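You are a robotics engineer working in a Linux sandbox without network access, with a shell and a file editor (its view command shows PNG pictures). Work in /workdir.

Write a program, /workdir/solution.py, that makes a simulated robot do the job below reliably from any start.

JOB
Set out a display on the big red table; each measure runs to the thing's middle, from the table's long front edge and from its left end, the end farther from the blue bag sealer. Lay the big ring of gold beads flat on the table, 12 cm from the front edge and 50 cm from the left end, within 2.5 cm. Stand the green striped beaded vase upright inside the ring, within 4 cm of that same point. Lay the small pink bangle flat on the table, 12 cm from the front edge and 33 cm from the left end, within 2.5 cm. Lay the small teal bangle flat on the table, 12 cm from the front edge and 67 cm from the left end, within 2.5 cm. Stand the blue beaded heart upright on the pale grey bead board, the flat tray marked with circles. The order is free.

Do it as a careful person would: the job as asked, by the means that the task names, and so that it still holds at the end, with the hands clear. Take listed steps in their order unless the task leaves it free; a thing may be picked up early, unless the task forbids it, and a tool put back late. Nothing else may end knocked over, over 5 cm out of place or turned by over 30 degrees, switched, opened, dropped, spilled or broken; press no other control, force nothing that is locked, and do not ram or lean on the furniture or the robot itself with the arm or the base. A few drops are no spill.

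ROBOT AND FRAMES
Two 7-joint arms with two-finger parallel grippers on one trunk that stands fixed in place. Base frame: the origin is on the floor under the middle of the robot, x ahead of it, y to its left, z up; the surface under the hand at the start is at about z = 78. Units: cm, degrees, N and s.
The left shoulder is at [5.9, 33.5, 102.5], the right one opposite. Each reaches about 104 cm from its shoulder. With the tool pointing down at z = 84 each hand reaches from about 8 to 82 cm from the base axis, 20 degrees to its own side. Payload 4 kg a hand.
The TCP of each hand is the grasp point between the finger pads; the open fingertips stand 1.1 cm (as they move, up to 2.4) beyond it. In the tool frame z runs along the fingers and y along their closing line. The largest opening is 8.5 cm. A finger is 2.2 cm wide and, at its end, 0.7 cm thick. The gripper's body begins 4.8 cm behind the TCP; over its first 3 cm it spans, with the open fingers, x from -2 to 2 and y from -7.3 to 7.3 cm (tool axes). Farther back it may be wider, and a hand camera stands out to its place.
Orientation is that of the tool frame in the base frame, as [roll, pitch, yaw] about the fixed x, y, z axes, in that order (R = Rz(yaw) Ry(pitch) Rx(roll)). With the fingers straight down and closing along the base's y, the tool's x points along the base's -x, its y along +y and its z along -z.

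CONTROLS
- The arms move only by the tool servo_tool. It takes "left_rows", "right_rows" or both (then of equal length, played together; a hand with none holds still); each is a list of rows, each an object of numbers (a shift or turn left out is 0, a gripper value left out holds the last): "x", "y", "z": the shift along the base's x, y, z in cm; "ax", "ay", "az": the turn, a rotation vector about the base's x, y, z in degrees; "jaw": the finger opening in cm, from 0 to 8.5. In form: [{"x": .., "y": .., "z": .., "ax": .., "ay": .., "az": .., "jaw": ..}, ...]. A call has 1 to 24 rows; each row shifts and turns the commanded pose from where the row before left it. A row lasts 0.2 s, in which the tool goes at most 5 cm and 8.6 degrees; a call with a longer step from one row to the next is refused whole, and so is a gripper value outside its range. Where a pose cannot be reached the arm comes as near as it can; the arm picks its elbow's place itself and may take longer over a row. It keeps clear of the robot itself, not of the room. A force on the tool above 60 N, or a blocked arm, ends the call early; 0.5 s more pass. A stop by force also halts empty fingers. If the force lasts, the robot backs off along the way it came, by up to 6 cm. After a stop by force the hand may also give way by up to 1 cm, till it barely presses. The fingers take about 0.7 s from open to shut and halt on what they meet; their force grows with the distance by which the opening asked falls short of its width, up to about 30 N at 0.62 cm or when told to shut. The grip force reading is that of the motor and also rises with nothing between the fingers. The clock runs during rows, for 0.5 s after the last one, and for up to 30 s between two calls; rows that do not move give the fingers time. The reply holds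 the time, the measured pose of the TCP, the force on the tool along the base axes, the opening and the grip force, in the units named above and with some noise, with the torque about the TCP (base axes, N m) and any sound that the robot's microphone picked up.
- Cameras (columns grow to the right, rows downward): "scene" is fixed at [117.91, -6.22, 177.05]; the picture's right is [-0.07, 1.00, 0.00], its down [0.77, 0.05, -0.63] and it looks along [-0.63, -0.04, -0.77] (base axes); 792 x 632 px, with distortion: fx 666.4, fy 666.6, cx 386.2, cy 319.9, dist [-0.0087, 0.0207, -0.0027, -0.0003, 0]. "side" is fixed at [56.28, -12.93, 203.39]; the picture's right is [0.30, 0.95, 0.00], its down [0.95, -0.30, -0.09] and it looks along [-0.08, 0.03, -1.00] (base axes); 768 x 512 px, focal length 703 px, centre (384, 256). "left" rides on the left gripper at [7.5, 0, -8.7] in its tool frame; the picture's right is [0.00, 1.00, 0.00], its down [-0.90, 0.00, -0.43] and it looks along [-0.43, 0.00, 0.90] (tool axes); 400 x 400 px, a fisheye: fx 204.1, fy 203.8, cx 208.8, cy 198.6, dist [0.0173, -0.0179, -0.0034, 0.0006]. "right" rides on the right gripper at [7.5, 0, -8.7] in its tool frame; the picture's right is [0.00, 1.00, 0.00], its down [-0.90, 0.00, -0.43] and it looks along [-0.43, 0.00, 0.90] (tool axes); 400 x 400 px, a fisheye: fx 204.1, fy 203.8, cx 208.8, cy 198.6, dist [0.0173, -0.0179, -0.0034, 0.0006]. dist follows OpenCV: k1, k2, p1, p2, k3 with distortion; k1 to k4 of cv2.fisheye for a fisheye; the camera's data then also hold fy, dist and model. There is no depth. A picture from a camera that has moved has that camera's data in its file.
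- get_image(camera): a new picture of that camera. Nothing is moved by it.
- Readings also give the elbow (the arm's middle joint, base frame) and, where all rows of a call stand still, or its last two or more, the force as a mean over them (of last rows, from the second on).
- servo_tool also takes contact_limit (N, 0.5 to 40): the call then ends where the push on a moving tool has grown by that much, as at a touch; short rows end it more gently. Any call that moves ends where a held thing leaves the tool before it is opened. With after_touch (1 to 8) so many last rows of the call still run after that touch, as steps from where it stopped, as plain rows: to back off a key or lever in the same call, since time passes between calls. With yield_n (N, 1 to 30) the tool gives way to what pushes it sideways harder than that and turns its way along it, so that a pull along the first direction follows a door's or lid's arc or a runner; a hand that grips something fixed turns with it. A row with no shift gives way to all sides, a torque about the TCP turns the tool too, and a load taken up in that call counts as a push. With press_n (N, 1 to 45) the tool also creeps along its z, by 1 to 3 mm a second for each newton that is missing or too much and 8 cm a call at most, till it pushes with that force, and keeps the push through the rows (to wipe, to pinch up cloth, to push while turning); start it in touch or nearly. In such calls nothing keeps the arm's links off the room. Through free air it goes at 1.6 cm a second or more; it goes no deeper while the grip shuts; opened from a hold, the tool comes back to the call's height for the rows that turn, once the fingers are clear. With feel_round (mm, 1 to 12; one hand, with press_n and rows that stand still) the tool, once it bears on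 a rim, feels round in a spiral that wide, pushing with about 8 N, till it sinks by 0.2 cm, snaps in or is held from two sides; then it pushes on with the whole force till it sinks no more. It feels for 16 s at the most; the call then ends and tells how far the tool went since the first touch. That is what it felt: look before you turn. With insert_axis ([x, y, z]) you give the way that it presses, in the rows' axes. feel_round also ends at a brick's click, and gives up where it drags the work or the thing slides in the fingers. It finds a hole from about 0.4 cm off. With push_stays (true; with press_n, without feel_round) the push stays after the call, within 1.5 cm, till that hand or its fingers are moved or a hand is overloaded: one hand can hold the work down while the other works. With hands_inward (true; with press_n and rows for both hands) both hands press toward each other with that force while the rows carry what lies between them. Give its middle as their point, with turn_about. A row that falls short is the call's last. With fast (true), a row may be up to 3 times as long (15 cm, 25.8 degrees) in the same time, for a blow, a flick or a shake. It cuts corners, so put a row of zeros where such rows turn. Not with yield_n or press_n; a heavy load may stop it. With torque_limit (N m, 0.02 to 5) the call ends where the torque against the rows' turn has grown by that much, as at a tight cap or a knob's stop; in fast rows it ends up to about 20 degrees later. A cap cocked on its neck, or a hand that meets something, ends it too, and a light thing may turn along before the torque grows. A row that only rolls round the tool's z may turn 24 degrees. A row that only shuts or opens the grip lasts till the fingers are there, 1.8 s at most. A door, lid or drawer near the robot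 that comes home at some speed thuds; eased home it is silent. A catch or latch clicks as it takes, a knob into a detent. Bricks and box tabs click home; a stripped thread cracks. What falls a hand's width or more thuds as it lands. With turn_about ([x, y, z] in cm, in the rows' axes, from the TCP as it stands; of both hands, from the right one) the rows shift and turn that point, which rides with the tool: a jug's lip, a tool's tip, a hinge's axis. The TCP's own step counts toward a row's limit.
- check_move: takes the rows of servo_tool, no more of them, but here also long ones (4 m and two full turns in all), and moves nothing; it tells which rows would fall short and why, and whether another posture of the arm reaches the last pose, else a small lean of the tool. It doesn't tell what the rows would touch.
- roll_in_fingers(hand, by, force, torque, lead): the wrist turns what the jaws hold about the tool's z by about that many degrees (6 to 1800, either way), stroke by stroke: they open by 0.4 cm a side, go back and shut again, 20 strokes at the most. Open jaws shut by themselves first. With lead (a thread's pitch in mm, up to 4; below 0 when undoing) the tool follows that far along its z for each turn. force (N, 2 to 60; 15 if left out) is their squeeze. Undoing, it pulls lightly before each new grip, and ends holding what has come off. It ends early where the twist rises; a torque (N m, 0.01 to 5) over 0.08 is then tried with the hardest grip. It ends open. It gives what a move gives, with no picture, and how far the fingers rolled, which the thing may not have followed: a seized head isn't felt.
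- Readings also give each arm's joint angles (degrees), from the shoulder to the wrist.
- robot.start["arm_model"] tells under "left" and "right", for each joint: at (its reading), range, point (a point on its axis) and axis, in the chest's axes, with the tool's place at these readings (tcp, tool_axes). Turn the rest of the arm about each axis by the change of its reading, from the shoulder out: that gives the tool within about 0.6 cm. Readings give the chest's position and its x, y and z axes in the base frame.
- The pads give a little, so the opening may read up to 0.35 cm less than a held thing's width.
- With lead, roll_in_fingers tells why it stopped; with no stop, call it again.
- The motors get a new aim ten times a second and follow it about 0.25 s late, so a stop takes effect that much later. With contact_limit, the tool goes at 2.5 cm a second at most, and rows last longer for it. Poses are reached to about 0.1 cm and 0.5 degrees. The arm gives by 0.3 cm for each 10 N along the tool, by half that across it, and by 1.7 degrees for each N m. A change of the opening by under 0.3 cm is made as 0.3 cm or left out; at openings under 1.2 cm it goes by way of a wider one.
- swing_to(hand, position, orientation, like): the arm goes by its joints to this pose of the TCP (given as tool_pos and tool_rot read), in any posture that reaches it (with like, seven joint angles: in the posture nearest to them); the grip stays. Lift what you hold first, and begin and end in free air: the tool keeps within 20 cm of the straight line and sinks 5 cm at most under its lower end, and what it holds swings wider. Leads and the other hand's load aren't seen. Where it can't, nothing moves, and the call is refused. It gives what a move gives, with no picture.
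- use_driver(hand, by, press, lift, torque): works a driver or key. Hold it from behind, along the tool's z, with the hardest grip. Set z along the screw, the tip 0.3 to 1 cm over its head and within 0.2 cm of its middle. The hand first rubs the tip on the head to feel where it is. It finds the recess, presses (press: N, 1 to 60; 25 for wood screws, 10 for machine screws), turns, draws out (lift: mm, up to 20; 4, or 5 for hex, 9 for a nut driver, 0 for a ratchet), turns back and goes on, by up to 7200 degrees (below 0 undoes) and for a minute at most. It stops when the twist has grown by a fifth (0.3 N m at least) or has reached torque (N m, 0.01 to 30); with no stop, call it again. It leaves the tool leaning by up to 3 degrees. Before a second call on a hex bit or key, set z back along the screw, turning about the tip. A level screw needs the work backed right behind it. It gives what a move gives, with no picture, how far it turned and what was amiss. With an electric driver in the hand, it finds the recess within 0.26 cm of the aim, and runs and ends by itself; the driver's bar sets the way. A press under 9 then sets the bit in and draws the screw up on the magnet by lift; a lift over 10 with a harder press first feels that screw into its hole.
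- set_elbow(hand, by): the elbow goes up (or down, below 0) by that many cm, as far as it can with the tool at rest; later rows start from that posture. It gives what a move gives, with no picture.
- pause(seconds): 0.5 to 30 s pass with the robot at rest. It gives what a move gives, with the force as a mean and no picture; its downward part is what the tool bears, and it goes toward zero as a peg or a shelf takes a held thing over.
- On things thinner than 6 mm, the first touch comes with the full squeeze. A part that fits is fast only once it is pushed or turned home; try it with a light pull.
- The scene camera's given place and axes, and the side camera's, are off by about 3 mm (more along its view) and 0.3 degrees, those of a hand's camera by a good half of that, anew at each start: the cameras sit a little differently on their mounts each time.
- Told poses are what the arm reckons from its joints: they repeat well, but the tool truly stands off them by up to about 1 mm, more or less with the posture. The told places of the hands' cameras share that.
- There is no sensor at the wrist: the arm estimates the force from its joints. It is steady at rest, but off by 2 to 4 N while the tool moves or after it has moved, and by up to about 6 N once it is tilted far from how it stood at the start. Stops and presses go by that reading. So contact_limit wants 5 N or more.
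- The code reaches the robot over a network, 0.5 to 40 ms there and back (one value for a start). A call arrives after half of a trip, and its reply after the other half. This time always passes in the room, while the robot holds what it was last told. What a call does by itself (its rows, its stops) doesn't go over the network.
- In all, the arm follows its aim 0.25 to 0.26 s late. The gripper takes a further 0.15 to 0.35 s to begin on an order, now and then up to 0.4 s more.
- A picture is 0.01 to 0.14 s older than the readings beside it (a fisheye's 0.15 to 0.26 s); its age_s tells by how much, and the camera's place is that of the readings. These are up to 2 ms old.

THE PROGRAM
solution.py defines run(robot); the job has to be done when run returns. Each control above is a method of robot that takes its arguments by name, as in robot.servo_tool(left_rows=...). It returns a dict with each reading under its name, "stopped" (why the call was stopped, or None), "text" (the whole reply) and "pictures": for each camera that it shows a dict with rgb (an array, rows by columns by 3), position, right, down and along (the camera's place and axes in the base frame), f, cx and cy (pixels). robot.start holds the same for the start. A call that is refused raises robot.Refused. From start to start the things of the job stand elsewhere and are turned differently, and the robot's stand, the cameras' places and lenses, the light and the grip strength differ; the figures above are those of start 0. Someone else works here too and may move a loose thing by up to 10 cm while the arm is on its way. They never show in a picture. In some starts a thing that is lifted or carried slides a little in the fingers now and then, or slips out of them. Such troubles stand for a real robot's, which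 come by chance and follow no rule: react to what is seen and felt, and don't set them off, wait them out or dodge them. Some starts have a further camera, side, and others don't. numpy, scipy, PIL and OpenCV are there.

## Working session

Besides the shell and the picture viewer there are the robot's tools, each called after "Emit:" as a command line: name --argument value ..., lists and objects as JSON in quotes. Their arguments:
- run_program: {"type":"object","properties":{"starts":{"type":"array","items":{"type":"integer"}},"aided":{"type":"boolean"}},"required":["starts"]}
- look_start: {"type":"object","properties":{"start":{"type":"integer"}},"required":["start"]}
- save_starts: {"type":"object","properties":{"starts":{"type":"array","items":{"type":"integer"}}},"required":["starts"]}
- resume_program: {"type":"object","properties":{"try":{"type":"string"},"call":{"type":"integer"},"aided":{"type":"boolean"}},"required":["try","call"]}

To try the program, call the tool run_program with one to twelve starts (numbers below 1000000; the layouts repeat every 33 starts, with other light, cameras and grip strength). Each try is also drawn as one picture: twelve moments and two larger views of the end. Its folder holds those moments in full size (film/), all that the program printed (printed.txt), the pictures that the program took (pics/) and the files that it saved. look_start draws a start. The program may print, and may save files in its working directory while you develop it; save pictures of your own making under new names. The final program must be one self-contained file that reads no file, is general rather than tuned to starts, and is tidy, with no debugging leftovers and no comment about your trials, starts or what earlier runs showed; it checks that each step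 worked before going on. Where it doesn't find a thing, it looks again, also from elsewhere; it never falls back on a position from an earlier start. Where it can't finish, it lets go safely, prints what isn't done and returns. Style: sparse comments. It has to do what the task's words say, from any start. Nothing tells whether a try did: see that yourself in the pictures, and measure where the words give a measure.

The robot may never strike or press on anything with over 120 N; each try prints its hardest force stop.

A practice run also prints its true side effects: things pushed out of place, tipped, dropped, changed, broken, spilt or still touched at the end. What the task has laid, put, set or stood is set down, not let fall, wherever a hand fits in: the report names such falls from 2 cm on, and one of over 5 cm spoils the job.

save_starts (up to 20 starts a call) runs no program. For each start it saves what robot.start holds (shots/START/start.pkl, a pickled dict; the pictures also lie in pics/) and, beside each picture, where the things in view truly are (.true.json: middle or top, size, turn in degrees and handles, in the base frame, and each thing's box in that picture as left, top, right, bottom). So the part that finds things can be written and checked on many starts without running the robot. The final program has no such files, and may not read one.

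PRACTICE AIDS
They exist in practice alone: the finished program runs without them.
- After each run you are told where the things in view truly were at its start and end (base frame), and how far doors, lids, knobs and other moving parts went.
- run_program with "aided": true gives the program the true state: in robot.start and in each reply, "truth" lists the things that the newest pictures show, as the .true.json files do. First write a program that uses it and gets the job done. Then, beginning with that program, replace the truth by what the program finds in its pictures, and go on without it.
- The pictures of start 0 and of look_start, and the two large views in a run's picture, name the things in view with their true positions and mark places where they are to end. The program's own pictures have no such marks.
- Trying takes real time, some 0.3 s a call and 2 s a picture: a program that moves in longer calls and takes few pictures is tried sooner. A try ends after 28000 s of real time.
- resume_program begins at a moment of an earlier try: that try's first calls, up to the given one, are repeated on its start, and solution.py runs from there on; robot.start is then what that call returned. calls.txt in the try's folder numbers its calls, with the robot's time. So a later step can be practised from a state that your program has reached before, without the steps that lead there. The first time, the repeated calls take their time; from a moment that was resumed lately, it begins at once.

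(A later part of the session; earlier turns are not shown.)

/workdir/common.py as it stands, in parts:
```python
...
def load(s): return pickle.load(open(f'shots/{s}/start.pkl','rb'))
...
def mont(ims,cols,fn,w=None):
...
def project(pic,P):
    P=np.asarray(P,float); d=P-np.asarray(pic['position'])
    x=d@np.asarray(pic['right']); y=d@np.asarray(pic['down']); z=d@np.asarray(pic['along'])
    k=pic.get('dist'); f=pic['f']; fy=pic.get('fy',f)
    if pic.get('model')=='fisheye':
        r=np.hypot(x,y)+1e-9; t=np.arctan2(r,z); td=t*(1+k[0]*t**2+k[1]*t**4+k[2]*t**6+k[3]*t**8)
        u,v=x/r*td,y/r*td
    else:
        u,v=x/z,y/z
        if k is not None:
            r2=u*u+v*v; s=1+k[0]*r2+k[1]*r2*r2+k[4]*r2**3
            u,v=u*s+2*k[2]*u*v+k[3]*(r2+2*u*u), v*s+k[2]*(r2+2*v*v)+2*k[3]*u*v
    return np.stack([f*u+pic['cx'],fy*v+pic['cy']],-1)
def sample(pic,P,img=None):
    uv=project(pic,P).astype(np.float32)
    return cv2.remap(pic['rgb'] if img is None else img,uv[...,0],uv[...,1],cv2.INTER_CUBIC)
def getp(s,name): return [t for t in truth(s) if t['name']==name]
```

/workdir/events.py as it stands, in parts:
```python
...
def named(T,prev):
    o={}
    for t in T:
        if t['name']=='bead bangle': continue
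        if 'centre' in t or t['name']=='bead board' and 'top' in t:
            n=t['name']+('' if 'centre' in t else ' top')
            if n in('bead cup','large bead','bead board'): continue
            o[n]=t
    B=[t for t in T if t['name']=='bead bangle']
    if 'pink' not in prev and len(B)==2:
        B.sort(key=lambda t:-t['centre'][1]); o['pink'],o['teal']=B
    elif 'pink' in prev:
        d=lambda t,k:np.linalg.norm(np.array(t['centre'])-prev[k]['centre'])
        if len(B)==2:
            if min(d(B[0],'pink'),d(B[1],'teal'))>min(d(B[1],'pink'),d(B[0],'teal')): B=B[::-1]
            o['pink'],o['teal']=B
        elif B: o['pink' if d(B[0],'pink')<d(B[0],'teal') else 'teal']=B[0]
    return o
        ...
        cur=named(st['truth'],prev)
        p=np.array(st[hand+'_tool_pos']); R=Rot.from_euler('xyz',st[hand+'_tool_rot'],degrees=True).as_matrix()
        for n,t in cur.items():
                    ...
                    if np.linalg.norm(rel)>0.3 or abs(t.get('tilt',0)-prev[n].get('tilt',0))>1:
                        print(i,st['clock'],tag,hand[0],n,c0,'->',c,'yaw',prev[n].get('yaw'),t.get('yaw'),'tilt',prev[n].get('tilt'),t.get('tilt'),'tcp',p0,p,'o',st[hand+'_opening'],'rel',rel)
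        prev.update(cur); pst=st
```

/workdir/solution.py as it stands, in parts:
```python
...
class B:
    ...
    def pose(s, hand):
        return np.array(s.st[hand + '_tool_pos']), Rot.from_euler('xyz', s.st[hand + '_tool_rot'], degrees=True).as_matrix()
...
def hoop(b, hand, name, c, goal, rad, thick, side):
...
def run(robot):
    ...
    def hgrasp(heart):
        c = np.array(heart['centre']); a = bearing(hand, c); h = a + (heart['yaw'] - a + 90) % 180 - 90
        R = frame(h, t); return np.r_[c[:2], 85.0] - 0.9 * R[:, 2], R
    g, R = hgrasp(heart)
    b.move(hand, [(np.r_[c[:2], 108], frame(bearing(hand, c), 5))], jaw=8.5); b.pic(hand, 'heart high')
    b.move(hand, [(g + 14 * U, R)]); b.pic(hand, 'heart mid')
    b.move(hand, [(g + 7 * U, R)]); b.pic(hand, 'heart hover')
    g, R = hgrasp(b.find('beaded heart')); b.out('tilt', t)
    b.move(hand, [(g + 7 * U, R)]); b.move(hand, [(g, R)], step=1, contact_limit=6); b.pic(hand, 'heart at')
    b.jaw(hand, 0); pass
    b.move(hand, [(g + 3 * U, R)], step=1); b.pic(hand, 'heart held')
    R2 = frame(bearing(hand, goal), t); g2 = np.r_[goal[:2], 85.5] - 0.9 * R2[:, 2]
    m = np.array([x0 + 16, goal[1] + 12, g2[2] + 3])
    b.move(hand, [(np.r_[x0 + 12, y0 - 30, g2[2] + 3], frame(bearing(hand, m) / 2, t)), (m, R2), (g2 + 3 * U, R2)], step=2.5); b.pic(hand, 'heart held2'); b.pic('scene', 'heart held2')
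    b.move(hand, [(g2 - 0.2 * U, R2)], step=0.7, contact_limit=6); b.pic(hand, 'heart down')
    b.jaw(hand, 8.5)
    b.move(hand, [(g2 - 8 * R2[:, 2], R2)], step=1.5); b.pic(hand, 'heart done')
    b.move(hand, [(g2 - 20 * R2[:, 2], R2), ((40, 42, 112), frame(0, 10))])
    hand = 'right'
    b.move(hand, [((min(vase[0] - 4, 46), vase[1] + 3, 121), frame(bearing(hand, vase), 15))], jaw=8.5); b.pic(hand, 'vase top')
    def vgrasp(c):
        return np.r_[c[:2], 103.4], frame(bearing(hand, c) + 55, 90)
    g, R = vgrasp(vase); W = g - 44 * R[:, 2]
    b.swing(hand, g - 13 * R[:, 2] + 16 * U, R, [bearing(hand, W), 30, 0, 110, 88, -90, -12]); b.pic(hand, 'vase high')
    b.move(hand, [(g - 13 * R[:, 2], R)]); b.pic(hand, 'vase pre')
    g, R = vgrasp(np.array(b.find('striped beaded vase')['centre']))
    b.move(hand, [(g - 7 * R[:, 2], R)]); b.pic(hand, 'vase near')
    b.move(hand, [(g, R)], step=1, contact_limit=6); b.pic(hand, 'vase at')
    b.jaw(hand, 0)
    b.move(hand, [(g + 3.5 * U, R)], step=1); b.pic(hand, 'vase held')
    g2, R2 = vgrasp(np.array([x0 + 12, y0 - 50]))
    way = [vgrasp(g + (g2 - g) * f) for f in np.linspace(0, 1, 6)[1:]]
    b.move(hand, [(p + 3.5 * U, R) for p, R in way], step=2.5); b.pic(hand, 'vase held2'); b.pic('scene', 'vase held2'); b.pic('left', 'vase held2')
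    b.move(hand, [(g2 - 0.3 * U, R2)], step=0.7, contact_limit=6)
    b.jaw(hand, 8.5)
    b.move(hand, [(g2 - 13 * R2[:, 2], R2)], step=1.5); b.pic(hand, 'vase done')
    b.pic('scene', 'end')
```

View /workdir/v/a.png

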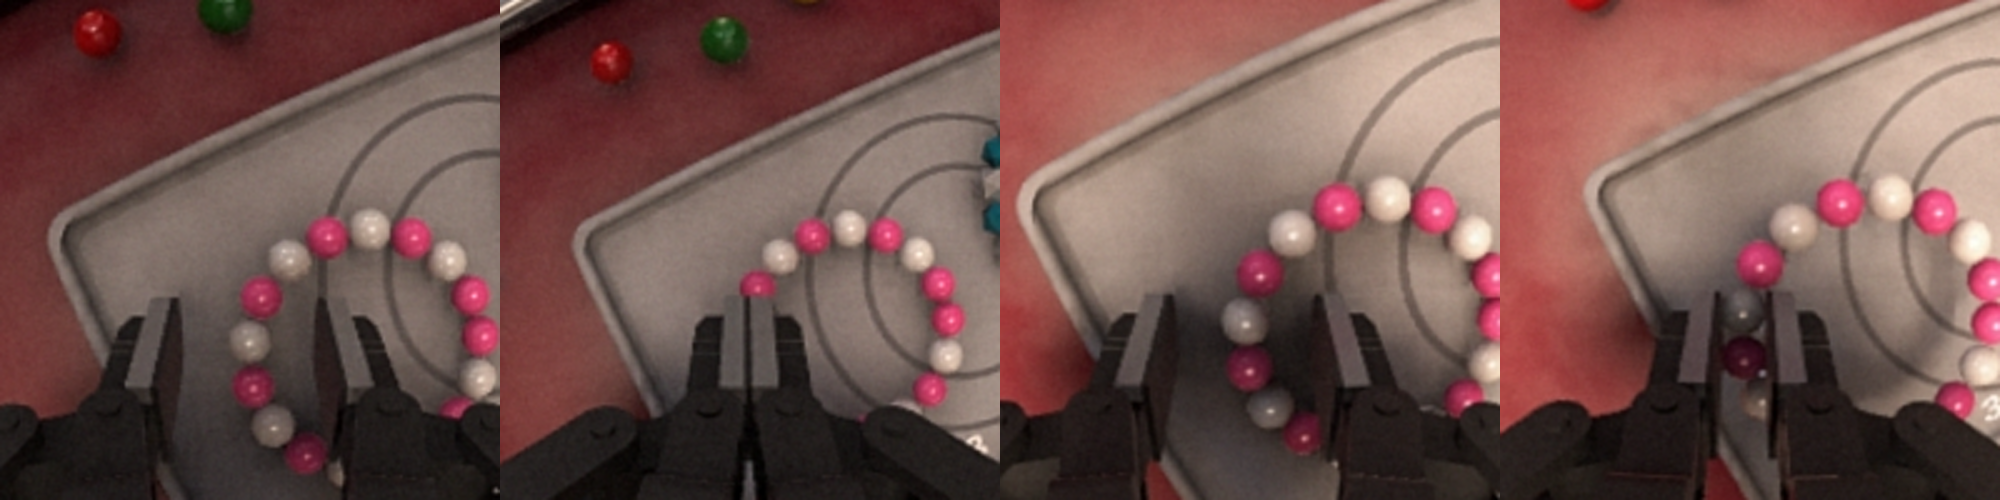

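```bash
cd /workdir; cat >> common.py <<'E'
def logs(pat='runs/00[45]_*'):
    for d in sorted(glob.glob(pat)):
        try: L=pickle.load(open(d+'/log.pkl','rb'))
        except Exception: continue
        for e in L: e['run']=d; yield e
def th(e,name): return [t for t in e['truth'] if t['name']==name]
E
python3 - <<'E'
import sys; sys.path.insert(0,'/workdir')
from common import *
np.set_printoptions(precision=2,suppress=True,linewidth=200)
def st(px):
    px=px.reshape(-1,3).astype(float)+3
    return np.r_[np.median(np.log(px[:,0]/px[:,1])),np.median(np.log(px[:,2]/px[:,1])),np.median(px.max(1))]
S={}
a=np.linspace(0,2*np.pi,200)
def circ(c,r): return (np.array(c)+np.c_[r*np.cos(a),r*np.sin(a),0*a])[None]
def add(k,v): S.setdefault(k,[]).append(v)
def top(px,f,q=30):
    px=px.reshape(-1,3).astype(float); v=f(np.log(px+3)); return px[v>=np.percentile(v,100-q)]
items=[(e['tag'],e['pic'],e['truth']) for e in logs()]
for s in range(40):
    for c in ('scene','side'): items.append((c,load(s)['pictures'][c],json.load(open(f'shots/{s}/pics/000_{c}.true.json'))['things']))
for tag,pic,T in items:
    g=lambda n:[t for t in T if t['name']==n]
    fx=tag in('scene','side'); k='F ' if fx else 'H '
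    if (fx or tag in('bead ring high',)) and g('bead ring'):
        c=g('bead ring')[0]['centre']; add(k+'gold',st(sample(pic,circ(c,6)))); add(k+'table(ring)',st(sample(pic,circ(c,3))))
    if (fx or tag=='bead bangle high') and len(g('bead bangle'))==2:
        B=sorted(g('bead bangle'),key=lambda t:-t['centre'][1])
        if B[0]['centre'][0]>65:
            add(k+'pink',st(top(sample(pic,circ(B[0]['centre'],3.4)),lambda l:l[:,0]-l[:,1])))
            add(k+'white',st(top(sample(pic,circ(B[0]['centre'],3.4)),lambda l:l[:,1])))
        add(k+'teal',st(top(sample(pic,circ(B[1]['centre'],3.4)),lambda l:l[:,1]-l[:,0])))
        add(k+'board',st(sample(pic,circ(B[1]['centre'],1.5))))
    if tag=='bead bangle done':
        for t in g('bead bangle'):
            if t['centre'][1]>15: add('H pinkT',st(top(sample(pic,circ(t['centre'],3.4)),lambda l:l[:,2]-l[:,1]))); add('H table(p)',st(sample(pic,circ(t['centre'],5))))
    if (fx or tag in('heart mid','heart held2')) and g('beaded heart'):
        add(k+'blue',st(sample(pic,circ(np.add(g('beaded heart')[0]['centre'],(0,0,2)),1.5))))
    if (fx or tag in('vase top','vase pre','vase at')) and g('striped beaded vase'):
        add(k+'green',st(sample(pic,circ(np.add(g('striped beaded vase')[0]['centre'],(0,0,14.5)),5.4))))
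    if tag=='corner':
        e=g('threading table front edge')[0]['top']; add('H floor',st(sample(pic,circ((e[0],e[1]+75,78),5)))); add('H gripper',st(pic['rgb'][350:390,180:240]))
for k in sorted(S):
    v=np.array(S[k]); print(f'{k:14s} n={len(v):3d} ln r/g',np.percentile(v[:,0],[0,5,50,95,100]),'ln b/g',np.percentile(v[:,1],[0,5,50,95,100]),'max',np.percentile(v[:,2],[0,50,100]))
E
```

```text
F blue         n= 80 ln r/g [-0.04  0.    0.13  0.26  0.34] ln b/g [-0.08  0.56  1.02  1.27  1.34] max [20. 33. 61.]
F board        n= 80 ln r/g [0.07 0.08 0.12 0.18 0.19] ln b/g [-0.13 -0.12 -0.08 -0.05 -0.02] max [ 88. 155. 230.]
F gold         n= 80 ln r/g [0.29 0.37 0.45 0.54 0.8 ] ln b/g [-2.37 -2.15 -1.62 -0.98 -0.26] max [ 55.   122.75 176.  ]
F green        n= 80 ln r/g [-1.05 -1.   -0.78 -0.16  0.09] ln b/g [-1.34 -1.31 -1.16 -0.46 -0.17] max [ 29.  49. 100.]
F pink         n= 80 ln r/g [0.37 0.61 0.87 1.04 1.09] ln b/g [0.06 0.11 0.27 0.41 0.46] max [113.5 189.  243. ]
F table(ring)  n= 80 ln r/g [0.24 0.35 0.75 1.08 1.17] ln b/g [-0.14 -0.12 -0.04  0.06  0.11] max [ 56.    93.75 175.5 ]
F teal         n= 80 ln r/g [-1.16 -1.1  -0.52  0.    0.03] ln b/g [-0.08 -0.05  0.02  0.09  0.14] max [ 44.    70.75 123.5 ]
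F white        n= 80 ln r/g [0.01 0.06 0.12 0.17 0.2 ] ln b/g [-0.13 -0.12 -0.08 -0.05 -0.02] max [106. 217. 258.]
H blue         n= 33 ln r/g [-0.04  0.    0.11  0.25  0.34] ln b/g [-0.12 -0.    0.97  1.27  1.32] max [13. 31. 51.]
H board        n= 22 ln r/g [0.08 0.09 0.12 0.15 0.17] ln b/g [-0.11 -0.11 -0.09 -0.07 -0.05] max [127.  178.5 240. ]
H floor        n= 11 ln r/g [0.15 0.15 0.17 0.21 0.22] ln b/g [-0.28 -0.28 -0.26 -0.22 -0.21] max [118.  137.  175.5]
H gold         n= 11 ln r/g [0.36 0.37 0.43 0.47 0.48] ln b/g [-2.22 -2.21 -1.98 -1.92 -1.91] max [110.5 161.5 188. ]
H green        n= 33 ln r/g [-0.92 -0.88 -0.53 -0.18 -0.08] ln b/g [-1.29 -1.23 -1.   -0.44 -0.36] max [40.  58.  96.5]
H gripper      n= 11 ln r/g [0.08 0.08 0.13 0.16 0.16] ln b/g [-0.06 -0.06 -0.04  0.01  0.03] max [26. 32. 44.]
H pink         n= 12 ln r/g [0.59 0.65 0.91 0.98 0.98] ln b/g [0.22 0.24 0.29 0.36 0.36] max [183. 214. 252.]
H pinkT        n= 20 ln r/g [0.8  0.83 1.   1.1  1.12] ln b/g [0.29 0.31 0.36 0.45 0.47] max [137.5  190.75 249.5 ]
H table(p)     n= 20 ln r/g [0.5  0.51 0.72 0.93 0.96] ln b/g [-0.11 -0.1  -0.05  0.    0.02] max [  6.   114.75 146.5 ]
H table(ring)  n= 11 ln r/g [0.43 0.47 0.56 0.72 0.77] ln b/g [-0.12 -0.11 -0.1  -0.06 -0.06] max [ 74.  113.5 152.5]
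H teal         n= 22 ln r/g [-0.91 -0.88 -0.55 -0.17 -0.13] ln b/g [-0.04 -0.03  0.02  0.07  0.07] max [ 62.    96.25 120.5 ]
H white        n= 12 ln r/g [0.   0.04 0.12 0.15 0.17] ln b/g [-0.12 -0.11 -0.09 -0.05 -0.04] max [179.  223.5 258. ]
```

```bash
cd /workdir; cat > fitshape.py <<'E'
from common import *
from scipy.optimize import least_squares
from scipy.spatial.transform import Rotation as Rot
np.set_printoptions(precision=2,suppress=True,linewidth=200)
def uv(pic):
    l=np.log(cv2.GaussianBlur(pic['rgb'].astype(np.float32),(0,0),0.8)+3); return l[...,0]-l[...,1]-.12,l[...,2]-l[...,1]+.08
a=np.linspace(0,2*np.pi,24,endpoint=False)
def ell(rx,ry,z): return np.c_[rx*np.cos(a),ry*np.sin(a),z+0*a]
SPH=np.vstack([ell(np.cos(e),np.cos(e),np.sin(e)) for e in np.radians(np.arange(-82.5,90,15))])
def heart(P):
    o,zc,ra,rb,rc,bx,by,h,tx,ty=P
    return [SPH*(ra,rb,rc)+(s*o,0,zc) for s in(-1,1)]+[np.vstack([ell(bx,by,0),ell(tx,ty,h)])]
def sil(pic,parts,box,k=4):
    x0,y0,x1,y1=box; m=np.zeros(((y1-y0)*k,(x1-x0)*k),np.uint8)
    for p in parts:
        q=((project(pic,p)-(x0,y0)+.5)*k-.5).astype(np.float32)
        cv2.fillConvexPoly(m,(cv2.convexHull(q)*16).round().astype(np.int32),255,cv2.LINE_8,4)
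    return cv2.GaussianBlur(cv2.resize(m,(x1-x0,y1-y0),interpolation=cv2.INTER_AREA).astype(np.float32)/255,(0,0),1)
if __name__=='__main__':
    D=[]
    for e in logs():
        if e['tag'] in('heart high','heart mid') or e['tag']=='survey' and e['cam']=='left': D.append((e['pic'],th(e,'beaded heart')[0]))
    for s in (0,21,16,11,28,13,10,7,15,4,27,34,6,22): D.append((load(s)['pictures']['scene'],getp(s,'beaded heart')[0]))
    P0=np.array([2.8,7.8,3.1,2.7,3.1,1.7,.9,6.3,5.4,2.6])
    I=[]
    for pic,t in D:
        u,v=uv(pic); b=np.clip((v-np.maximum(u,0)-.15)/.3,0,1)*(u>-.45); b=cv2.morphologyEx(b.astype(np.float32),cv2.MORPH_CLOSE,np.ones((5,5)))
        R=Rot.from_euler('z',t['yaw'],degrees=True).as_matrix(); c=np.array([*t['centre'][:2],78])
        q=project(pic,np.vstack(heart(P0))@R.T+c); box=np.r_[np.maximum(q.min(0)-10,0),np.minimum(q.max(0)+10,pic['rgb'].shape[1::-1])].astype(int)
        I.append((pic,R,c,box,b[box[1]:box[3],box[0]:box[2]]))
    def res(P,off,i):
        pic,R,c,box,b=I[i]; return (sil(pic,[p@R.T+c+off[0]*pic['right']+off[1]*pic['down'] for p in heart(P)],box)-b).ravel()
    def lsq(f,x,h,n=8):
        x=np.array(x,float)
        for _ in range(n):
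            r=f(x); J=np.array([(f(x+d)-f(x-d))/2/h for d in np.eye(len(x))*h]).T
            x-=np.linalg.solve(J.T@J+3*np.eye(len(x)),J.T@r)
        return x
    P=P0; O=[np.zeros(2)]*len(I)
    for it in range(3):
        O=[lsq(lambda o:res(P,o,i),O[i],.1,4) for i in range(len(I))]
        P=lsq(lambda p:np.concatenate([res(p,O[i],i) for i in range(len(I))]),P,.1,4); print(P)
    print(np.mean(O[:33],0),np.std(O[:33],0),np.std(O[33:],0))
    ims=[]
    for i in list(range(0,6))+list(range(33,47)):
        pic,R,c,box,b=I[i]; r=res(P,O[i],i).reshape(b.shape); im=cv2.resize((255*(pic['rgb'][box[1]:box[3],box[0]:box[2]]/255)**.6).astype(np.uint8),(250,250),interpolation=cv2.INTER_CUBIC)
        for m,col in(((r+b),(255,255,0)),(b,(0,255,0))):
            cs,_=cv2.findContours((cv2.resize(m,(250,250))>.5).astype(np.uint8),cv2.RETR_LIST,cv2.CHAIN_APPROX_NONE); cv2.drawContours(im,cs,-1,col,1)
        ims.append(im)
    mont(ims,7,'v/a.png')
E
python3 fitshape.py; python3 - <<'E'
import sys; sys.path.insert(0,'/workdir')
from fitshape import *
ims=[]
E=[e for e in logs('/workdir/runs/005_start[019]') if e['tag'] in('vase pre','vase done')][:4]
for e in E:
    pic=e['pic']; c=np.array(th(e,'striped beaded vase')[0]['centre']); d=c-pic['position']; n=np.array([d[1],-d[0],0]); n/=np.linalg.norm(n)
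    U,Z=np.meshgrid(np.arange(-8,8,0.04),np.arange(112,94,-0.04))
    im=sample(pic,np.array([c[0],c[1],0])+U[...,None]*n+Z[...,None]*np.array([0,0,1])); im=(255*(im/255.)**0.6).astype(np.uint8)
    for z in range(96,112,2): cv2.line(im,(0,int((112-z)/.04)),(450,int((112-z)/.04)),(255,255,0),1); cv2.putText(im,str(z),(0,int((112-z)/.04)),0,.5,(0,0,255),1)
    for u in range(-6,7,2): cv2.line(im,(int((u+8)/.04),0),(int((u+8)/.04),950),(0,255,255),1)
    ims.append(im)
mont(ims,4,'/workdir/v/b.png')
E
```

```text
[2.5  7.71 3.45 2.68 3.31 1.42 0.7  5.71 5.6  2.73]
[2.5  7.69 3.46 2.68 3.33 1.41 0.68 5.7  5.63 2.73]
[2.5  7.68 3.46 2.68 3.33 1.43 0.69 5.69 5.63 2.73]
[ 0.   -0.24] [0.16 0.24] [0.46 0.38]
```

View /workdir/v/a.png

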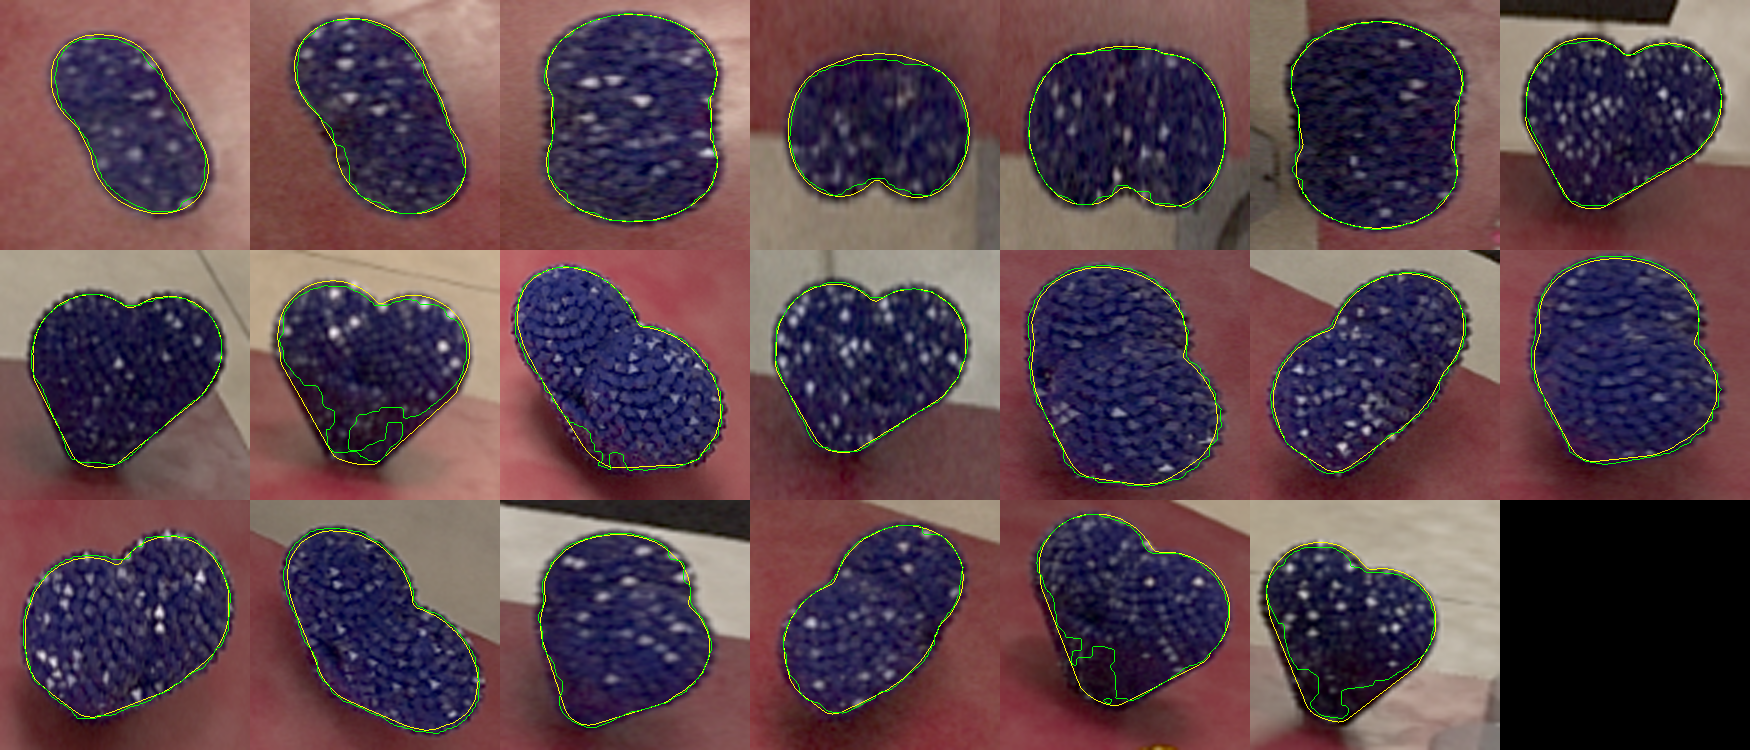

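View /workdir/v/b.png

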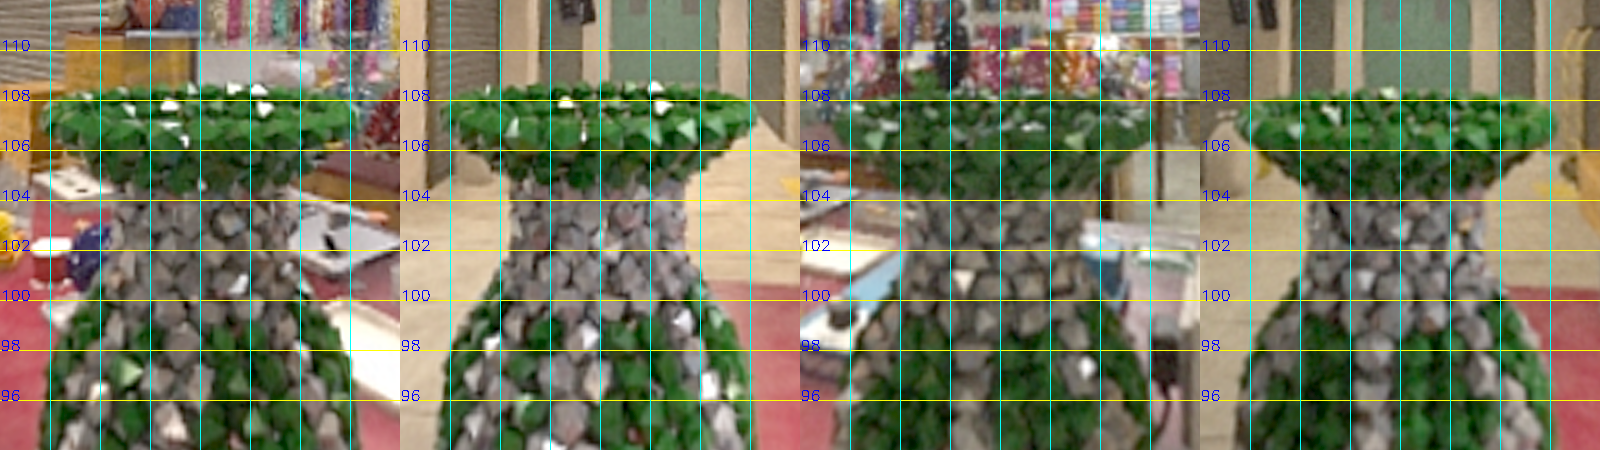

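```bash
cd /workdir; mkdir -p src; cat > src/a_head.py <<'E'
"""Sets out the bead display: ring, bangles, heart and vase, each looked at before and after it is moved.

Lengths are in cm and angles in degrees. A hand's pose is (x, y, z, heading, tilt): the tool leans
from straight down by tilt towards heading, with its camera on the upper side.
"""
import itertools
from collections import namedtuple

import cv2
import numpy as np
from scipy import ndimage
from scipy.spatial import cKDTree
from scipy.spatial.transform import Rotation

TABLE_Z = 78.0
FROM_FRONT = 12.0
FROM_LEFT = {'ring': 50.0, 'pink': 33.0, 'teal': 67.0}
NAMES = {'ring': 'gold ring', 'pink': 'pink bangle', 'teal': 'teal bangle', 'heart': 'blue heart', 'vase': 'green vase'}

Hoop = namedtuple('Hoop', 'radius bead colour')
HOOPS = {'ring': Hoop(6.0, 2.0, 'gold'), 'pink': Hoop(3.4, 1.2, 'pink'), 'teal': Hoop(3.4, 1.2, 'teal')}
BOARD_HALF = np.array([12.0, 7.5])
BOARD_FLOOR, BOARD_RIM = 0.5, 1.2
VASE_PROFILE = [(3.5, 0.0), (3.6, 1.5), (5.2, 3.5), (6.0, 6.0), (6.5, 12.0), (5.9, 18.0), (5.4, 20.3), (4.2, 22.4),
                (3.5, 24.2), (3.5, 26.4), (4.2, 27.2), (6.05, 29.2), (5.7, 30.0)]
UP = np.array([0.0, 0.0, 1.0])

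Place = namedtuple('Place', 'at axes')


class Trouble(Exception):
    """A step did not work; the job looks again and tries anew."""


def turn(axis, degrees):
    return Rotation.from_euler(axis, degrees, degrees=True).as_matrix()


def direction(heading):
    return np.array([np.cos(np.radians(heading)), np.sin(np.radians(heading)), 0.0])


def heading_of(vector):
    return np.degrees(np.arctan2(vector[1], vector[0]))


def wrap(angle):
    return (angle + 180) % 360 - 180


def gap(a, b):
    return np.hypot(a[0] - b[0], a[1] - b[1])


def ramp(values, low, high):
    return np.clip((values - low) / (high - low), 0, 1)


def ellipse(rx, ry, z, count=24):
    a = np.linspace(0, 2 * np.pi, count, endpoint=False)
    return np.c_[rx * np.cos(a), ry * np.sin(a), np.full(count, z)]


def box(xs, ys, zs):
    return np.array(list(itertools.product(xs, ys, zs)), float)


def placed(points, place):
    return points @ place.axes.T + place.at


def tool_axes(pose):
    """The tool's axes as columns, for one pose or for rows of poses."""
    h, t = np.radians(pose[..., 3]), np.radians(pose[..., 4])
    x = np.stack([np.cos(t) * np.cos(h), np.cos(t) * np.sin(h), np.sin(t)], -1)
    z = np.stack([np.sin(t) * np.cos(h), np.sin(t) * np.sin(h), -np.cos(t)], -1)
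    return np.stack([x, np.cross(z, x), z], -1)


def fingertip(opening):
    """How far the fingertips stand beyond the TCP; they swing on 5.7 cm links."""
    return np.sqrt(5.7 ** 2 - (opening / 2 - 0.6) ** 2) - 3.3


BALL = np.vstack([ellipse(np.cos(e), np.cos(e), np.sin(e)) for e in np.radians(np.arange(-82.5, 90, 15))])
HEART = [BALL * (3.46, 2.68, 3.33) + (side * 2.5, 0, 7.68) for side in (-1, 1)]
HEART.append(np.vstack([ellipse(1.43, 0.69, 0.0), ellipse(5.63, 2.73, 5.7)]))
VASE = [np.vstack([ellipse(r, r, z) for r, z in part]) for part in (VASE_PROFILE[2:8], VASE_PROFILE[10:])]

# parts: convex pieces in the thing's colour; weave: the widest break in that colour; lying: its pose when fallen
Solid = namedtuple('Solid', 'parts colour middle weave lying')
SOLIDS = {'heart': Solid(HEART, 'blue', 6.5, 1.0, Place(np.array([0, 0, 0.7]), turn('x', 80))),
          'vase': Solid(VASE, 'green', 15.0, 2.6, Place(np.array([0, 0, 6.5]), turn('x', 90)))}
E
cat > src/b_vision.py <<'E'


class View:
    """One picture with its camera, and how much each pixel looks like each colour."""

    def __init__(self, picture, tool=None, opening=None):
        self.picture = picture
        self.at = np.array(picture['position'], float)
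        self.axes = np.array([picture['right'], picture['down'], picture['along']], float)
        self.focal = np.array([picture['f'], picture.get('fy', picture['f'])])
        self.centre = np.array([picture['cx'], picture['cy']])
        self.fisheye = picture.get('model') == 'fisheye'
        rgb = cv2.GaussianBlur(picture['rgb'].astype(np.float32), (0, 0), 0.7)
        log = np.log(rgb + 3)
        red, blue = log[..., 0] - log[..., 1] - 0.12, log[..., 2] - log[..., 1] + 0.08
        self.size = np.array(rgb.shape[1::-1])
        self.free = np.ones(rgb.shape[:2], np.float32)
        if self.fisheye:
            rows, columns = np.indices(rgb.shape[:2])
            self.free *= np.hypot(columns - self.centre[0], rows - self.centre[1]) < 1.04 * self.focal[0]
        if tool is not None:
            self.free *= self.outline([placed(part, tool) for part in gripper_parts(opening)]) < 0.02
        lit = ramp(rgb.max(2) / np.median(rgb.max(2)[self.free > 0]), 0.3, 0.6)
        self.colours = {
            'gold': ramp(-blue, 0.35, 0.9) * ramp(red, -0.2, 0.0) * ramp(-red, -0.95, -0.7),
            'pink': ramp(blue - 0.2 * red, 0.03, 0.15) * ramp(red, 0.15, 0.4) * ramp(red - blue, 0.0, 0.15) * lit,
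            'teal': ramp(-red, 0.08, 0.35) * ramp(blue, -0.3, -0.1) * ramp(-blue, -0.5, -0.3),
            'blue': ramp(blue - np.maximum(red, 0), 0.15, 0.45) * ramp(red, -0.55, -0.35),
            'green': ramp(-red, 0.0, 0.35) * ramp(-blue, 0.1, 0.45),
            'grey': ramp(-np.abs(red), -0.17, -0.09) * ramp(-np.abs(blue), -0.17, -0.09) * lit,
            'table': ramp(red, 0.1, 0.24) * ramp(-np.abs(blue - 0.1 * red), -0.3, -0.18)}

    def project(self, points):
        x, y, z = np.moveaxis((points - self.at) @ self.axes.T, -1, 0)
        k = self.picture.get('dist')
        if self.fisheye:
            radius = np.hypot(x, y) + 1e-9
            t = np.minimum(np.arctan2(radius, z), 1.4)
            scale = t * (1 + k[0] * t ** 2 + k[1] * t ** 4 + k[2] * t ** 6 + k[3] * t ** 8) / radius
            u, v = x * scale, y * scale
        else:
            u, v = (np.clip(a / np.maximum(z, 1e-3), -1.5, 1.5) for a in (x, y))
            if k is not None:
                r2 = u * u + v * v
                scale = 1 + k[0] * r2 + k[1] * r2 ** 2 + k[4] * r2 ** 3
                u, v = (u * scale + 2 * k[2] * u * v + k[3] * (r2 + 2 * u * u),
                        v * scale + 2 * k[3] * u * v + k[2] * (r2 + 2 * v * v))
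        return np.stack([u, v], -1) * self.focal + self.centre

    def rough_ray(self, pixel):
        uv = (np.asarray(pixel) - self.centre) / self.focal
        radius = np.hypot(*uv) + 1e-9
        return np.r_[uv, radius / np.tan(radius) if self.fisheye else 1.0] @ self.axes

    def read(self, points, *colours):
        """For a 2-D array of points: whether each is in sight, then its share of each colour."""
        pixels = self.project(points).astype(np.float32)
        images = [self.free] + [self.colours[c] * self.free for c in colours]
        return [cv2.remap(image, pixels, None, cv2.INTER_LINEAR) for image in images]

    def outline(self, parts, window=None):
        """The soft silhouette of convex parts, within a window (left, top, right, bottom)."""
        window = np.r_[0, 0, self.size] if window is None else window
        width, height = window[2:] - window[:2]
        fine = 4 if max(width, height) < 160 else 2
        canvas = np.zeros((height * fine, width * fine), np.uint8)
        for part in parts:
            corners = (self.project(part) - window[:2] + 0.5) * fine - 0.5
            hull = cv2.convexHull(corners.astype(np.float32))
            cv2.fillConvexPoly(canvas, np.round(hull * 16).astype(np.int32), 255, cv2.LINE_8, 4)
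        small = cv2.resize(canvas, (width, height), interpolation=cv2.INTER_AREA)
        return cv2.GaussianBlur(small.astype(np.float32) / 255, (0, 0), 1.0)


def gripper_parts(opening):
    half, tip = opening / 2, fingertip(opening)
    parts = [box((-3.0, 3.0), (-4.0, 4.0), (-7.0, -5.4)), box((-2.0, 2.0), (-7.5, 7.5), (-7.5, -5.2))]
    for side in (-1, 1):
        knuckle = box((-1.6, 1.6), side * np.array([half - 0.2, half + 3.4]), (tip - 5.6, tip - 4.0))
        parts.append(box((-1.3, 1.3), side * np.array([half - 0.15, half + 1.0]), (tip - 4.0, tip + 0.1)))
        parts.append(box((-1.0, 1.0), side * np.array([half, half + 1.7]), (tip - 4.0, tip - 1.8)))
        parts.append(np.vstack([knuckle, box((-2.1, 2.1), side * np.array([0.5, 7.5]), (-7.5,))]))
    return parts


def level_grid(near, reach, step, z):
    """Points on a level plane: round a known place, or else over all that the arms can reach."""
    low, high = ((25, -85), (100, 70)) if near is None else (near[:2] - reach, near[:2] + reach)
    x, y = np.meshgrid(np.arange(low[0], high[0], step), np.arange(low[1], high[1], step), indexing='ij')
    return np.stack([x, y, np.full(x.shape, z)], -1)


def kernel_points(reach, step):
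    span = np.arange(-round(reach / step), round(reach / step) + 1) * step
    return np.stack(np.meshgrid(span, span, indexing='ij'), -1)


def local_mean(values, seen, kernel):
    """The mean of the seen values under the kernel at each cell, and the share that is seen."""
    kernel = (kernel / kernel.sum()).astype(np.float32)
    share = cv2.filter2D(seen, -1, kernel, borderType=cv2.BORDER_CONSTANT)
    return cv2.filter2D(values, -1, kernel, borderType=cv2.BORDER_CONSTANT) / np.maximum(share, 0.05), share


def find_corner(views):
    """The table's front left corner, with x into the table and y along its front edge, or None."""
    step, front, left = 0.2, [], []
    grid = level_grid(np.array([50.0, 25.0]), np.array([32.0, 60.0]), step, TABLE_Z)
    for view in views:
        seen, red = view.read(grid, 'table')
        labels, count = ndimage.label(cv2.GaussianBlur(red, (0, 0), 1.0) > 0.5)
        if count == 0:
            continue
        top = labels == 1 + np.argmax(np.bincount(labels.ravel())[1:])
        sure = ndimage.binary_erosion(seen > 0.99, iterations=5)
        i, j = top.argmax(0), np.arange(top.shape[1])
        front.append(grid[i, j][top[i, j] & sure[i, j]] - (step / 2, 0, 0))
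        i, j = np.arange(top.shape[0]), top.shape[1] - 1 - top[:, ::-1].argmax(1)
        left.append(grid[i, j][top[i, j] & sure[i, j]] + (0, step / 2, 0))
    if not front or not sum(map(len, front)) or not sum(map(len, left)):
        return None

    def edge(points, normal):
        offsets = np.sort(points @ normal)
        counts = np.searchsorted(offsets, offsets + 0.5) - np.arange(len(offsets))
        first = counts.argmax()
        return counts[first] * step, offsets[first:first + counts[first]].mean()

    front, left = np.vstack(front), np.vstack(left)
    yaws = np.arange(-25, 25, 0.1)
    lengths = np.array([edge(front, direction(yaw))[0] + edge(left, direction(yaw + 90))[0] for yaw in yaws])
    yaw = yaws[lengths > 0.98 * lengths.max()].mean()
    (front_length, depth), (left_length, across) = edge(front, direction(yaw)), edge(left, direction(yaw + 90))
    if front_length < 25 or left_length < 12:
        return None
    return Place(depth * direction(yaw) + across * direction(yaw + 90) + TABLE_Z * UP, turn('z', yaw))


def find_board(view, near=None):
    """The bead board as a grey rectangle of its size with red table round it, or None."""
    step = 0.5
    grid = level_grid(near, 28.0, step, TABLE_Z + BOARD_RIM)
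    seen, grey, red = view.read(grid, 'grey', 'table')
    offsets, best = kernel_points(17.0, step), (0.62, None)
    for yaw in range(0, 180, 5):
        outside = (np.abs(offsets @ turn('z', yaw)[:2, :2]) - BOARD_HALF).max(-1)
        inner, inner_seen = local_mean(grey - 2 * red, seen, (outside < 0) * np.where(outside > -1.5, 3.0, 1.0))
        outer, outer_seen = local_mean(red - grey, seen, (outside > 0) & (outside < 1.5))
        score = np.where((inner_seen > 0.6) & (outer_seen > 0.65), (2 * inner + outer) / 3, 0)
        cell = np.unravel_index(score.argmax(), score.shape)
        if score[cell] > best[0]:
            best = score[cell], Place(np.r_[grid[cell][:2], TABLE_Z], turn('z', yaw))
    return best[1]


def find_hoop(view, hoop, floor, near=None):
    """A ring or bangle that lies flat, or None; floor gives the height of what lies under a point."""
    step = hoop.bead / 6
    grid = level_grid(near, 20.0, step, (TABLE_Z if near is None else floor(near)) + hoop.bead / 2)
    seen, colour = view.read(grid, hoop.colour)
    off = np.abs(np.linalg.norm(kernel_points(hoop.radius + 1.5 * hoop.bead, step), axis=-1) - hoop.radius) / hoop.bead
    beads, share = local_mean(colour, seen, off < 0.35)
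    score = np.where(share > 0.4, beads - 2 * local_mean(colour, seen, (off > 0.9) & (off < 1.5))[0], 0)
    at = grid[np.unravel_index(score.argmax(), score.shape)].copy()
    if score.max() < 0.15:
        return None
    spokes = ellipse(1, 1, 0, 120)
    offsets = np.linspace(-0.9, 0.9, 19) * hoop.bead
    for _ in range(6):
        at[2] = floor(at) + hoop.bead / 2
        seen, colour = view.read(at + spokes[:, None] * (hoop.radius + offsets)[:, None], hoop.colour)
        whole = seen[:, 3:-3].min(1) > 0.9
        weight = colour.sum(1) * whole
        normal = spokes[:, :2].T @ (spokes[:, :2] * weight[:, None]) + np.eye(2)
        at[:2] += np.linalg.solve(normal, spokes[:, :2].T @ (colour @ offsets * whole))
    sectors = whole.reshape(8, -1).mean(1) > 0.7
    beaded = (colour[:, 5:-5].max(1) * whole).reshape(8, -1).mean(1)[sectors] > 0.12
    if beaded.sum() < 3 or beaded.mean() < 0.7:
        return None
    return Place(np.r_[at[:2], floor(at)], np.eye(3))


def fit_outline(view, solid, place_of, count, pull=0.0):
    """Fits count numbers, from which place_of makes a pose, to the thing's colour. Gives the pose and the overlap."""
    x, steps = np.zeros(count), np.eye(count)
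    distance = np.linalg.norm(placed(solid.middle * UP, place_of(x)) - view.at)
    size = int(min(solid.weave * view.focal[0] / distance, 31)) | 1
    disc = cv2.getStructuringElement(cv2.MORPH_ELLIPSE, (size, size))
    shown = cv2.morphologyEx(view.colours[solid.colour] * view.free, cv2.MORPH_CLOSE, disc)
    shown = np.maximum(shown, ndimage.binary_erosion(ndimage.binary_fill_holes(shown > 0.5)))
    overlap = 0.0
    for step in (0.8, 0.8, 0.5, 0.4, 0.3, 0.2, 0.15, 0.15, 0.15):
        pixels = view.project(placed(np.vstack(solid.parts), place_of(x)))
        margin = 2.5 * view.focal[0] / distance
        window = np.r_[np.maximum(pixels.min(0) - margin, 0), np.minimum(pixels.max(0) + margin, view.size)].astype(int)
        if (window[2:] - window[:2]).min() < 6:
            return place_of(x), 0.0
        area = np.s_[window[1]:window[3], window[0]:window[2]]

        def drawn(values):
            place = place_of(values)
            return (view.outline([placed(part, place) for part in solid.parts], window) * view.free[area]).ravel()

        model, target = drawn(x), (shown[area] * view.free[area]).ravel()
        overlap = np.minimum(model, target).sum() / (np.maximum(model, target).sum() + 1)
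        slope = np.array([drawn(x + step * d) - drawn(x - step * d) for d in steps]) / (2 * step)
        x -= np.clip(np.linalg.solve(slope @ slope.T + (1 + pull) * steps, slope @ (model - target) + pull * x), -2, 2)
    return place_of(x), overlap


def fit_resting(view, solid, rest, middle, yaw, floor):
    """Fits where a thing rests, upright or fallen as rest says, from a guess at its middle and its yaw."""
    def place_of(x):
        axes = turn('z', yaw + 12 * x[2]) @ rest.axes
        at = np.r_[middle[:2] + x[:2] - solid.middle * axes[:2, 2], 0]
        return Place(at + (floor(middle) + rest.at[2]) * UP, axes)
    return fit_outline(view, solid, place_of, 3)


def find_solid(view, solid, floor, near=None):
    """The heart or the vase, upright or fallen, or None."""
    standing = Place(np.zeros(3), np.eye(3))
    patches, count = ndimage.label(ndimage.binary_closing(view.colours[solid.colour] * view.free > 0.5, iterations=4))
    sizes = np.bincount(patches.ravel())[1:]
    spots = [np.argwhere(patches == 1 + i).mean(0)[::-1] for i in np.argsort(-sizes)[:4] if sizes[i] > 60]

    def guesses(heights):
        for spot, height in itertools.product(spots, heights):
            ray = view.rough_ray(spot)
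            middle = view.at + ray * (TABLE_Z + height - view.at[2]) / min(ray[2], -1e-3)
            if 25 < middle[0] < 95 and -85 < middle[1] < 70 and (near is None or gap(middle, near.at) < 35):
                yield middle

    yaws, heights = ((0, 60, 120), [solid.middle]) if solid.colour == 'blue' else ((0,), [solid.middle, 28.0])
    trials = [(standing, near.at, heading_of(near.axes[:, 0]))] if near is not None else []
    trials += [(standing, middle, yaw) for middle in guesses(heights) for yaw in yaws]
    trials += [(solid.lying, middle, yaw) for middle in guesses([5.0]) for yaw in range(0, 360, 60)]
    best = None, 0.0
    for rest, middle, yaw in trials:
        place, overlap = fit_resting(view, solid, rest, middle, yaw, floor)
        seen, = view.read(placed(np.vstack(solid.parts), place)[None])
        if seen.mean() > 0.5 and overlap > best[1]:
            best = place, overlap
        if best[1] > 0.9:
            break
    return best
E
cat > tv.py <<'E'
import time,sys
exec(open('src/a_head.py').read()+open('src/b_vision.py').read())
from common import *
np.set_printoptions(precision=2,suppress=True,linewidth=200)
def mkview(pic,st,cam):
    if cam in('left','right'): return View(pic,Place(np.array(st[cam+'_tool_pos']),turn('xyz',st[cam+'_tool_rot'])),st[cam+'_opening'])
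    return View(pic)
def floor_of(T):
    b=[t for t in T if t['name']=='bead board' and 'top' in t]
    if not b: return lambda p:78.
    b=b[0]['top']; return lambda p:78.5 if abs(p[0]-b[0])<7.5 and abs(p[1]-b[1])<12 else 78.
def rep(S):
    for k in S:
        v=S[k]; ok=np.array([x for x in v if x is not None])
        print(f'{k:34s} {len(ok)}/{len(v)}',*( ('mean',ok.mean(0),'maxabs',np.abs(ok).max(0),'min',ok[:,-1].min().round(2)) if len(ok) else ()))
E
python3 - <<'E'
import os; os.chdir('/workdir'); import sys; sys.path.insert(0,'.')
from tv import *
M=[]
for s in range(40):
    d=load(s)
    for h in('left','right'):
        R=turn('xyz',d[h+'_tool_rot']); p=d['pictures'][h]; M.append(np.r_[R.T@(p['position']-d[h+'_tool_pos']),R.T@p['along'],p['f'],p['cx'],p['cy']])
print(np.min(M,0),np.max(M,0))
ims=[]
for e in logs('runs/005_start16'):
    if e['tag'] in('bead ring at','bead bangle hover','bead bangle held2','heart at','heart held','vase pre','vase held'):
        v=mkview(e['pic'],e['st'],e['cam']); im=(255*(e['pic']['rgb']/255)**.6).astype(np.uint8)
        cv2.drawContours(im,cv2.findContours((v.free>0).astype(np.uint8),cv2.RETR_LIST,cv2.CHAIN_APPROX_NONE)[0],-1,(0,255,255),1); ims.append(im)
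mont(ims[:8],4,'v/a.png')
S={}; t0=time.time(); prev=None
for e in logs():
    tag=e['tag']; T=e['truth']; v=mkview(e['pic'],e['st'],e['cam']); fl=floor_of(T)
    def add(k,x): S.setdefault(k+' @'+tag+e['cam'][0],[]).append(x)
    if tag=='survey' and e['cam']=='right': prev=v
    if tag in('survey','corner') and e['cam']=='left':
        c=find_corner([v,prev]); t=th(e,'threading table front edge')[0]['top']
        add('corner',None if c is None else np.r_[placed(np.array([12,-50,0]),c)[:2]-(t[0]-.5,t[1]+15),heading_of(c.axes[:,0])])
    if tag in('survey','bead bangle high','heart held2','heart done'):
        b=find_board(v); t=[t for t in th(e,'bead board') if 'top' in t]
        if t: add('board',None if b is None else np.r_[b.at[:2]-t[0]['top'][:2],heading_of(b.axes[:,0])-90])
    for n,nm in(('ring','bead ring'),('pink','bead bangle'),('teal','bead bangle')):
        if tag=='survey' or tag.startswith(nm) and 'held' not in tag:
            c=th(e,nm)
            if not c or n!='ring' and len(c)<2 and tag=='survey': continue
            if n!='ring' and tag!='survey' and (n=='pink')!=(e['cam']=='left'): continue
            c=sorted(c,key=lambda t:t['centre'][1]*(1 if n=='teal' else -1))[0]['centre']
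            p=find_hoop(v,HOOPS[n],fl,None if tag=='survey' else np.add(c,(3,-3,0)))
            add(n,None if p is None else p.at[:2]-c[:2])
rep(S); print(time.time()-t0)
E
```

```text
[  7.44  -0.07  -8.79  -0.43  -0.     0.9  204.1  208.8  198.6 ] [  7.64   0.06  -8.64  -0.43   0.     0.9  204.1  208.8  198.6 ]
board @surveyr                     11/11 mean [ 0.04 -0.18 -0.  ] maxabs [0.5 0.5 0. ] min -0.0
ring @surveyr                      11/11 mean [0.18 0.07] maxabs [0.48 0.3 ] min -0.16
pink @surveyr                      5/11 mean [  5.49 -12.34] maxabs [26.79 61.86] min -61.86
teal @surveyr                      9/11 mean [0.18 0.04] maxabs [0.51 0.19] min -0.19
corner @surveyl                    11/11 mean [ 0.17  0.1  -0.04] maxabs [0.56 0.56 0.15] min -0.15
board @surveyl                     11/11 mean [-0.1   0.36 -0.  ] maxabs [0.6 0.5 0. ] min -0.0
ring @surveyl                      11/11 mean [0.18 0.05] maxabs [0.64 0.35] min -0.22
pink @surveyl                      9/11 mean [-3.57  7.77] maxabs [19.23 46.75] min -22.19
teal @surveyl                      6/11 mean [0.12 0.13] maxabs [0.65 0.33] min -0.01
corner @cornerl                    11/11 mean [ 0.2   0.09 -0.09] maxabs [0.56 0.5  0.3 ] min -0.3
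ring @bead ring highr              11/11 mean [0.07 0.04] maxabs [0.36 0.28] min -0.27
ring @bead ring hoverr             11/11 mean [0.05 0.06] maxabs [0.47 0.26] min -0.22
ring @bead ring atr                11/11 mean [-0.01  0.04] maxabs [0.28 0.21] min -0.21
ring @bead ring doner              11/11 mean [0.02 0.06] maxabs [0.26 0.22] min -0.2
board @bead bangle highl           11/11 mean [ 0.31  0.09 -0.  ] maxabs [1.  0.5 0. ] min -0.0
pink @bead bangle highl            11/11 mean [ 0.27 -0.03] maxabs [0.69 0.27] min -0.27
pink @bead bangle hoverl           11/11 mean [ 0.12 -0.06] maxabs [0.39 0.23] min -0.23
pink @bead bangle atl              11/11 mean [ 0.06 -0.04] maxabs [0.27 0.17] min -0.17
pink @bead bangle donel            11/11 mean [ 0.07 -0.02] maxabs [0.34 0.29] min -0.29
board @bead bangle highr           11/11 mean [ 0.39  0.23 -0.  ] maxabs [1.  0.6 0. ] min -0.0
teal @bead bangle highr            11/11 mean [0.32 0.22] maxabs [0.81 0.58] min -0.04
teal @bead bangle hoverr           11/11 mean [0.06 0.08] maxabs [0.4  0.28] min -0.09
teal @bead bangle atr              11/11 mean [0.02 0.04] maxabs [0.31 0.25] min -0.12
teal @bead bangle doner            11/11 mean [0.04 0.09] maxabs [0.34 0.33] min -0.08
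board @heart held2l                8/11 mean [ 0.44  0.05 -0.  ] maxabs [0.9 0.1 0. ] min -0.0
board @heart held2s                11/11 mean [ 1.89  4.05 -8.18] maxabs [18.6 43.1 90. ] min -90.0
board @heart donel                 11/11 mean [ 0.24  0.05 -0.  ] maxabs [0.6 0.2 0. ] min -0.0
44.11676859855652
```

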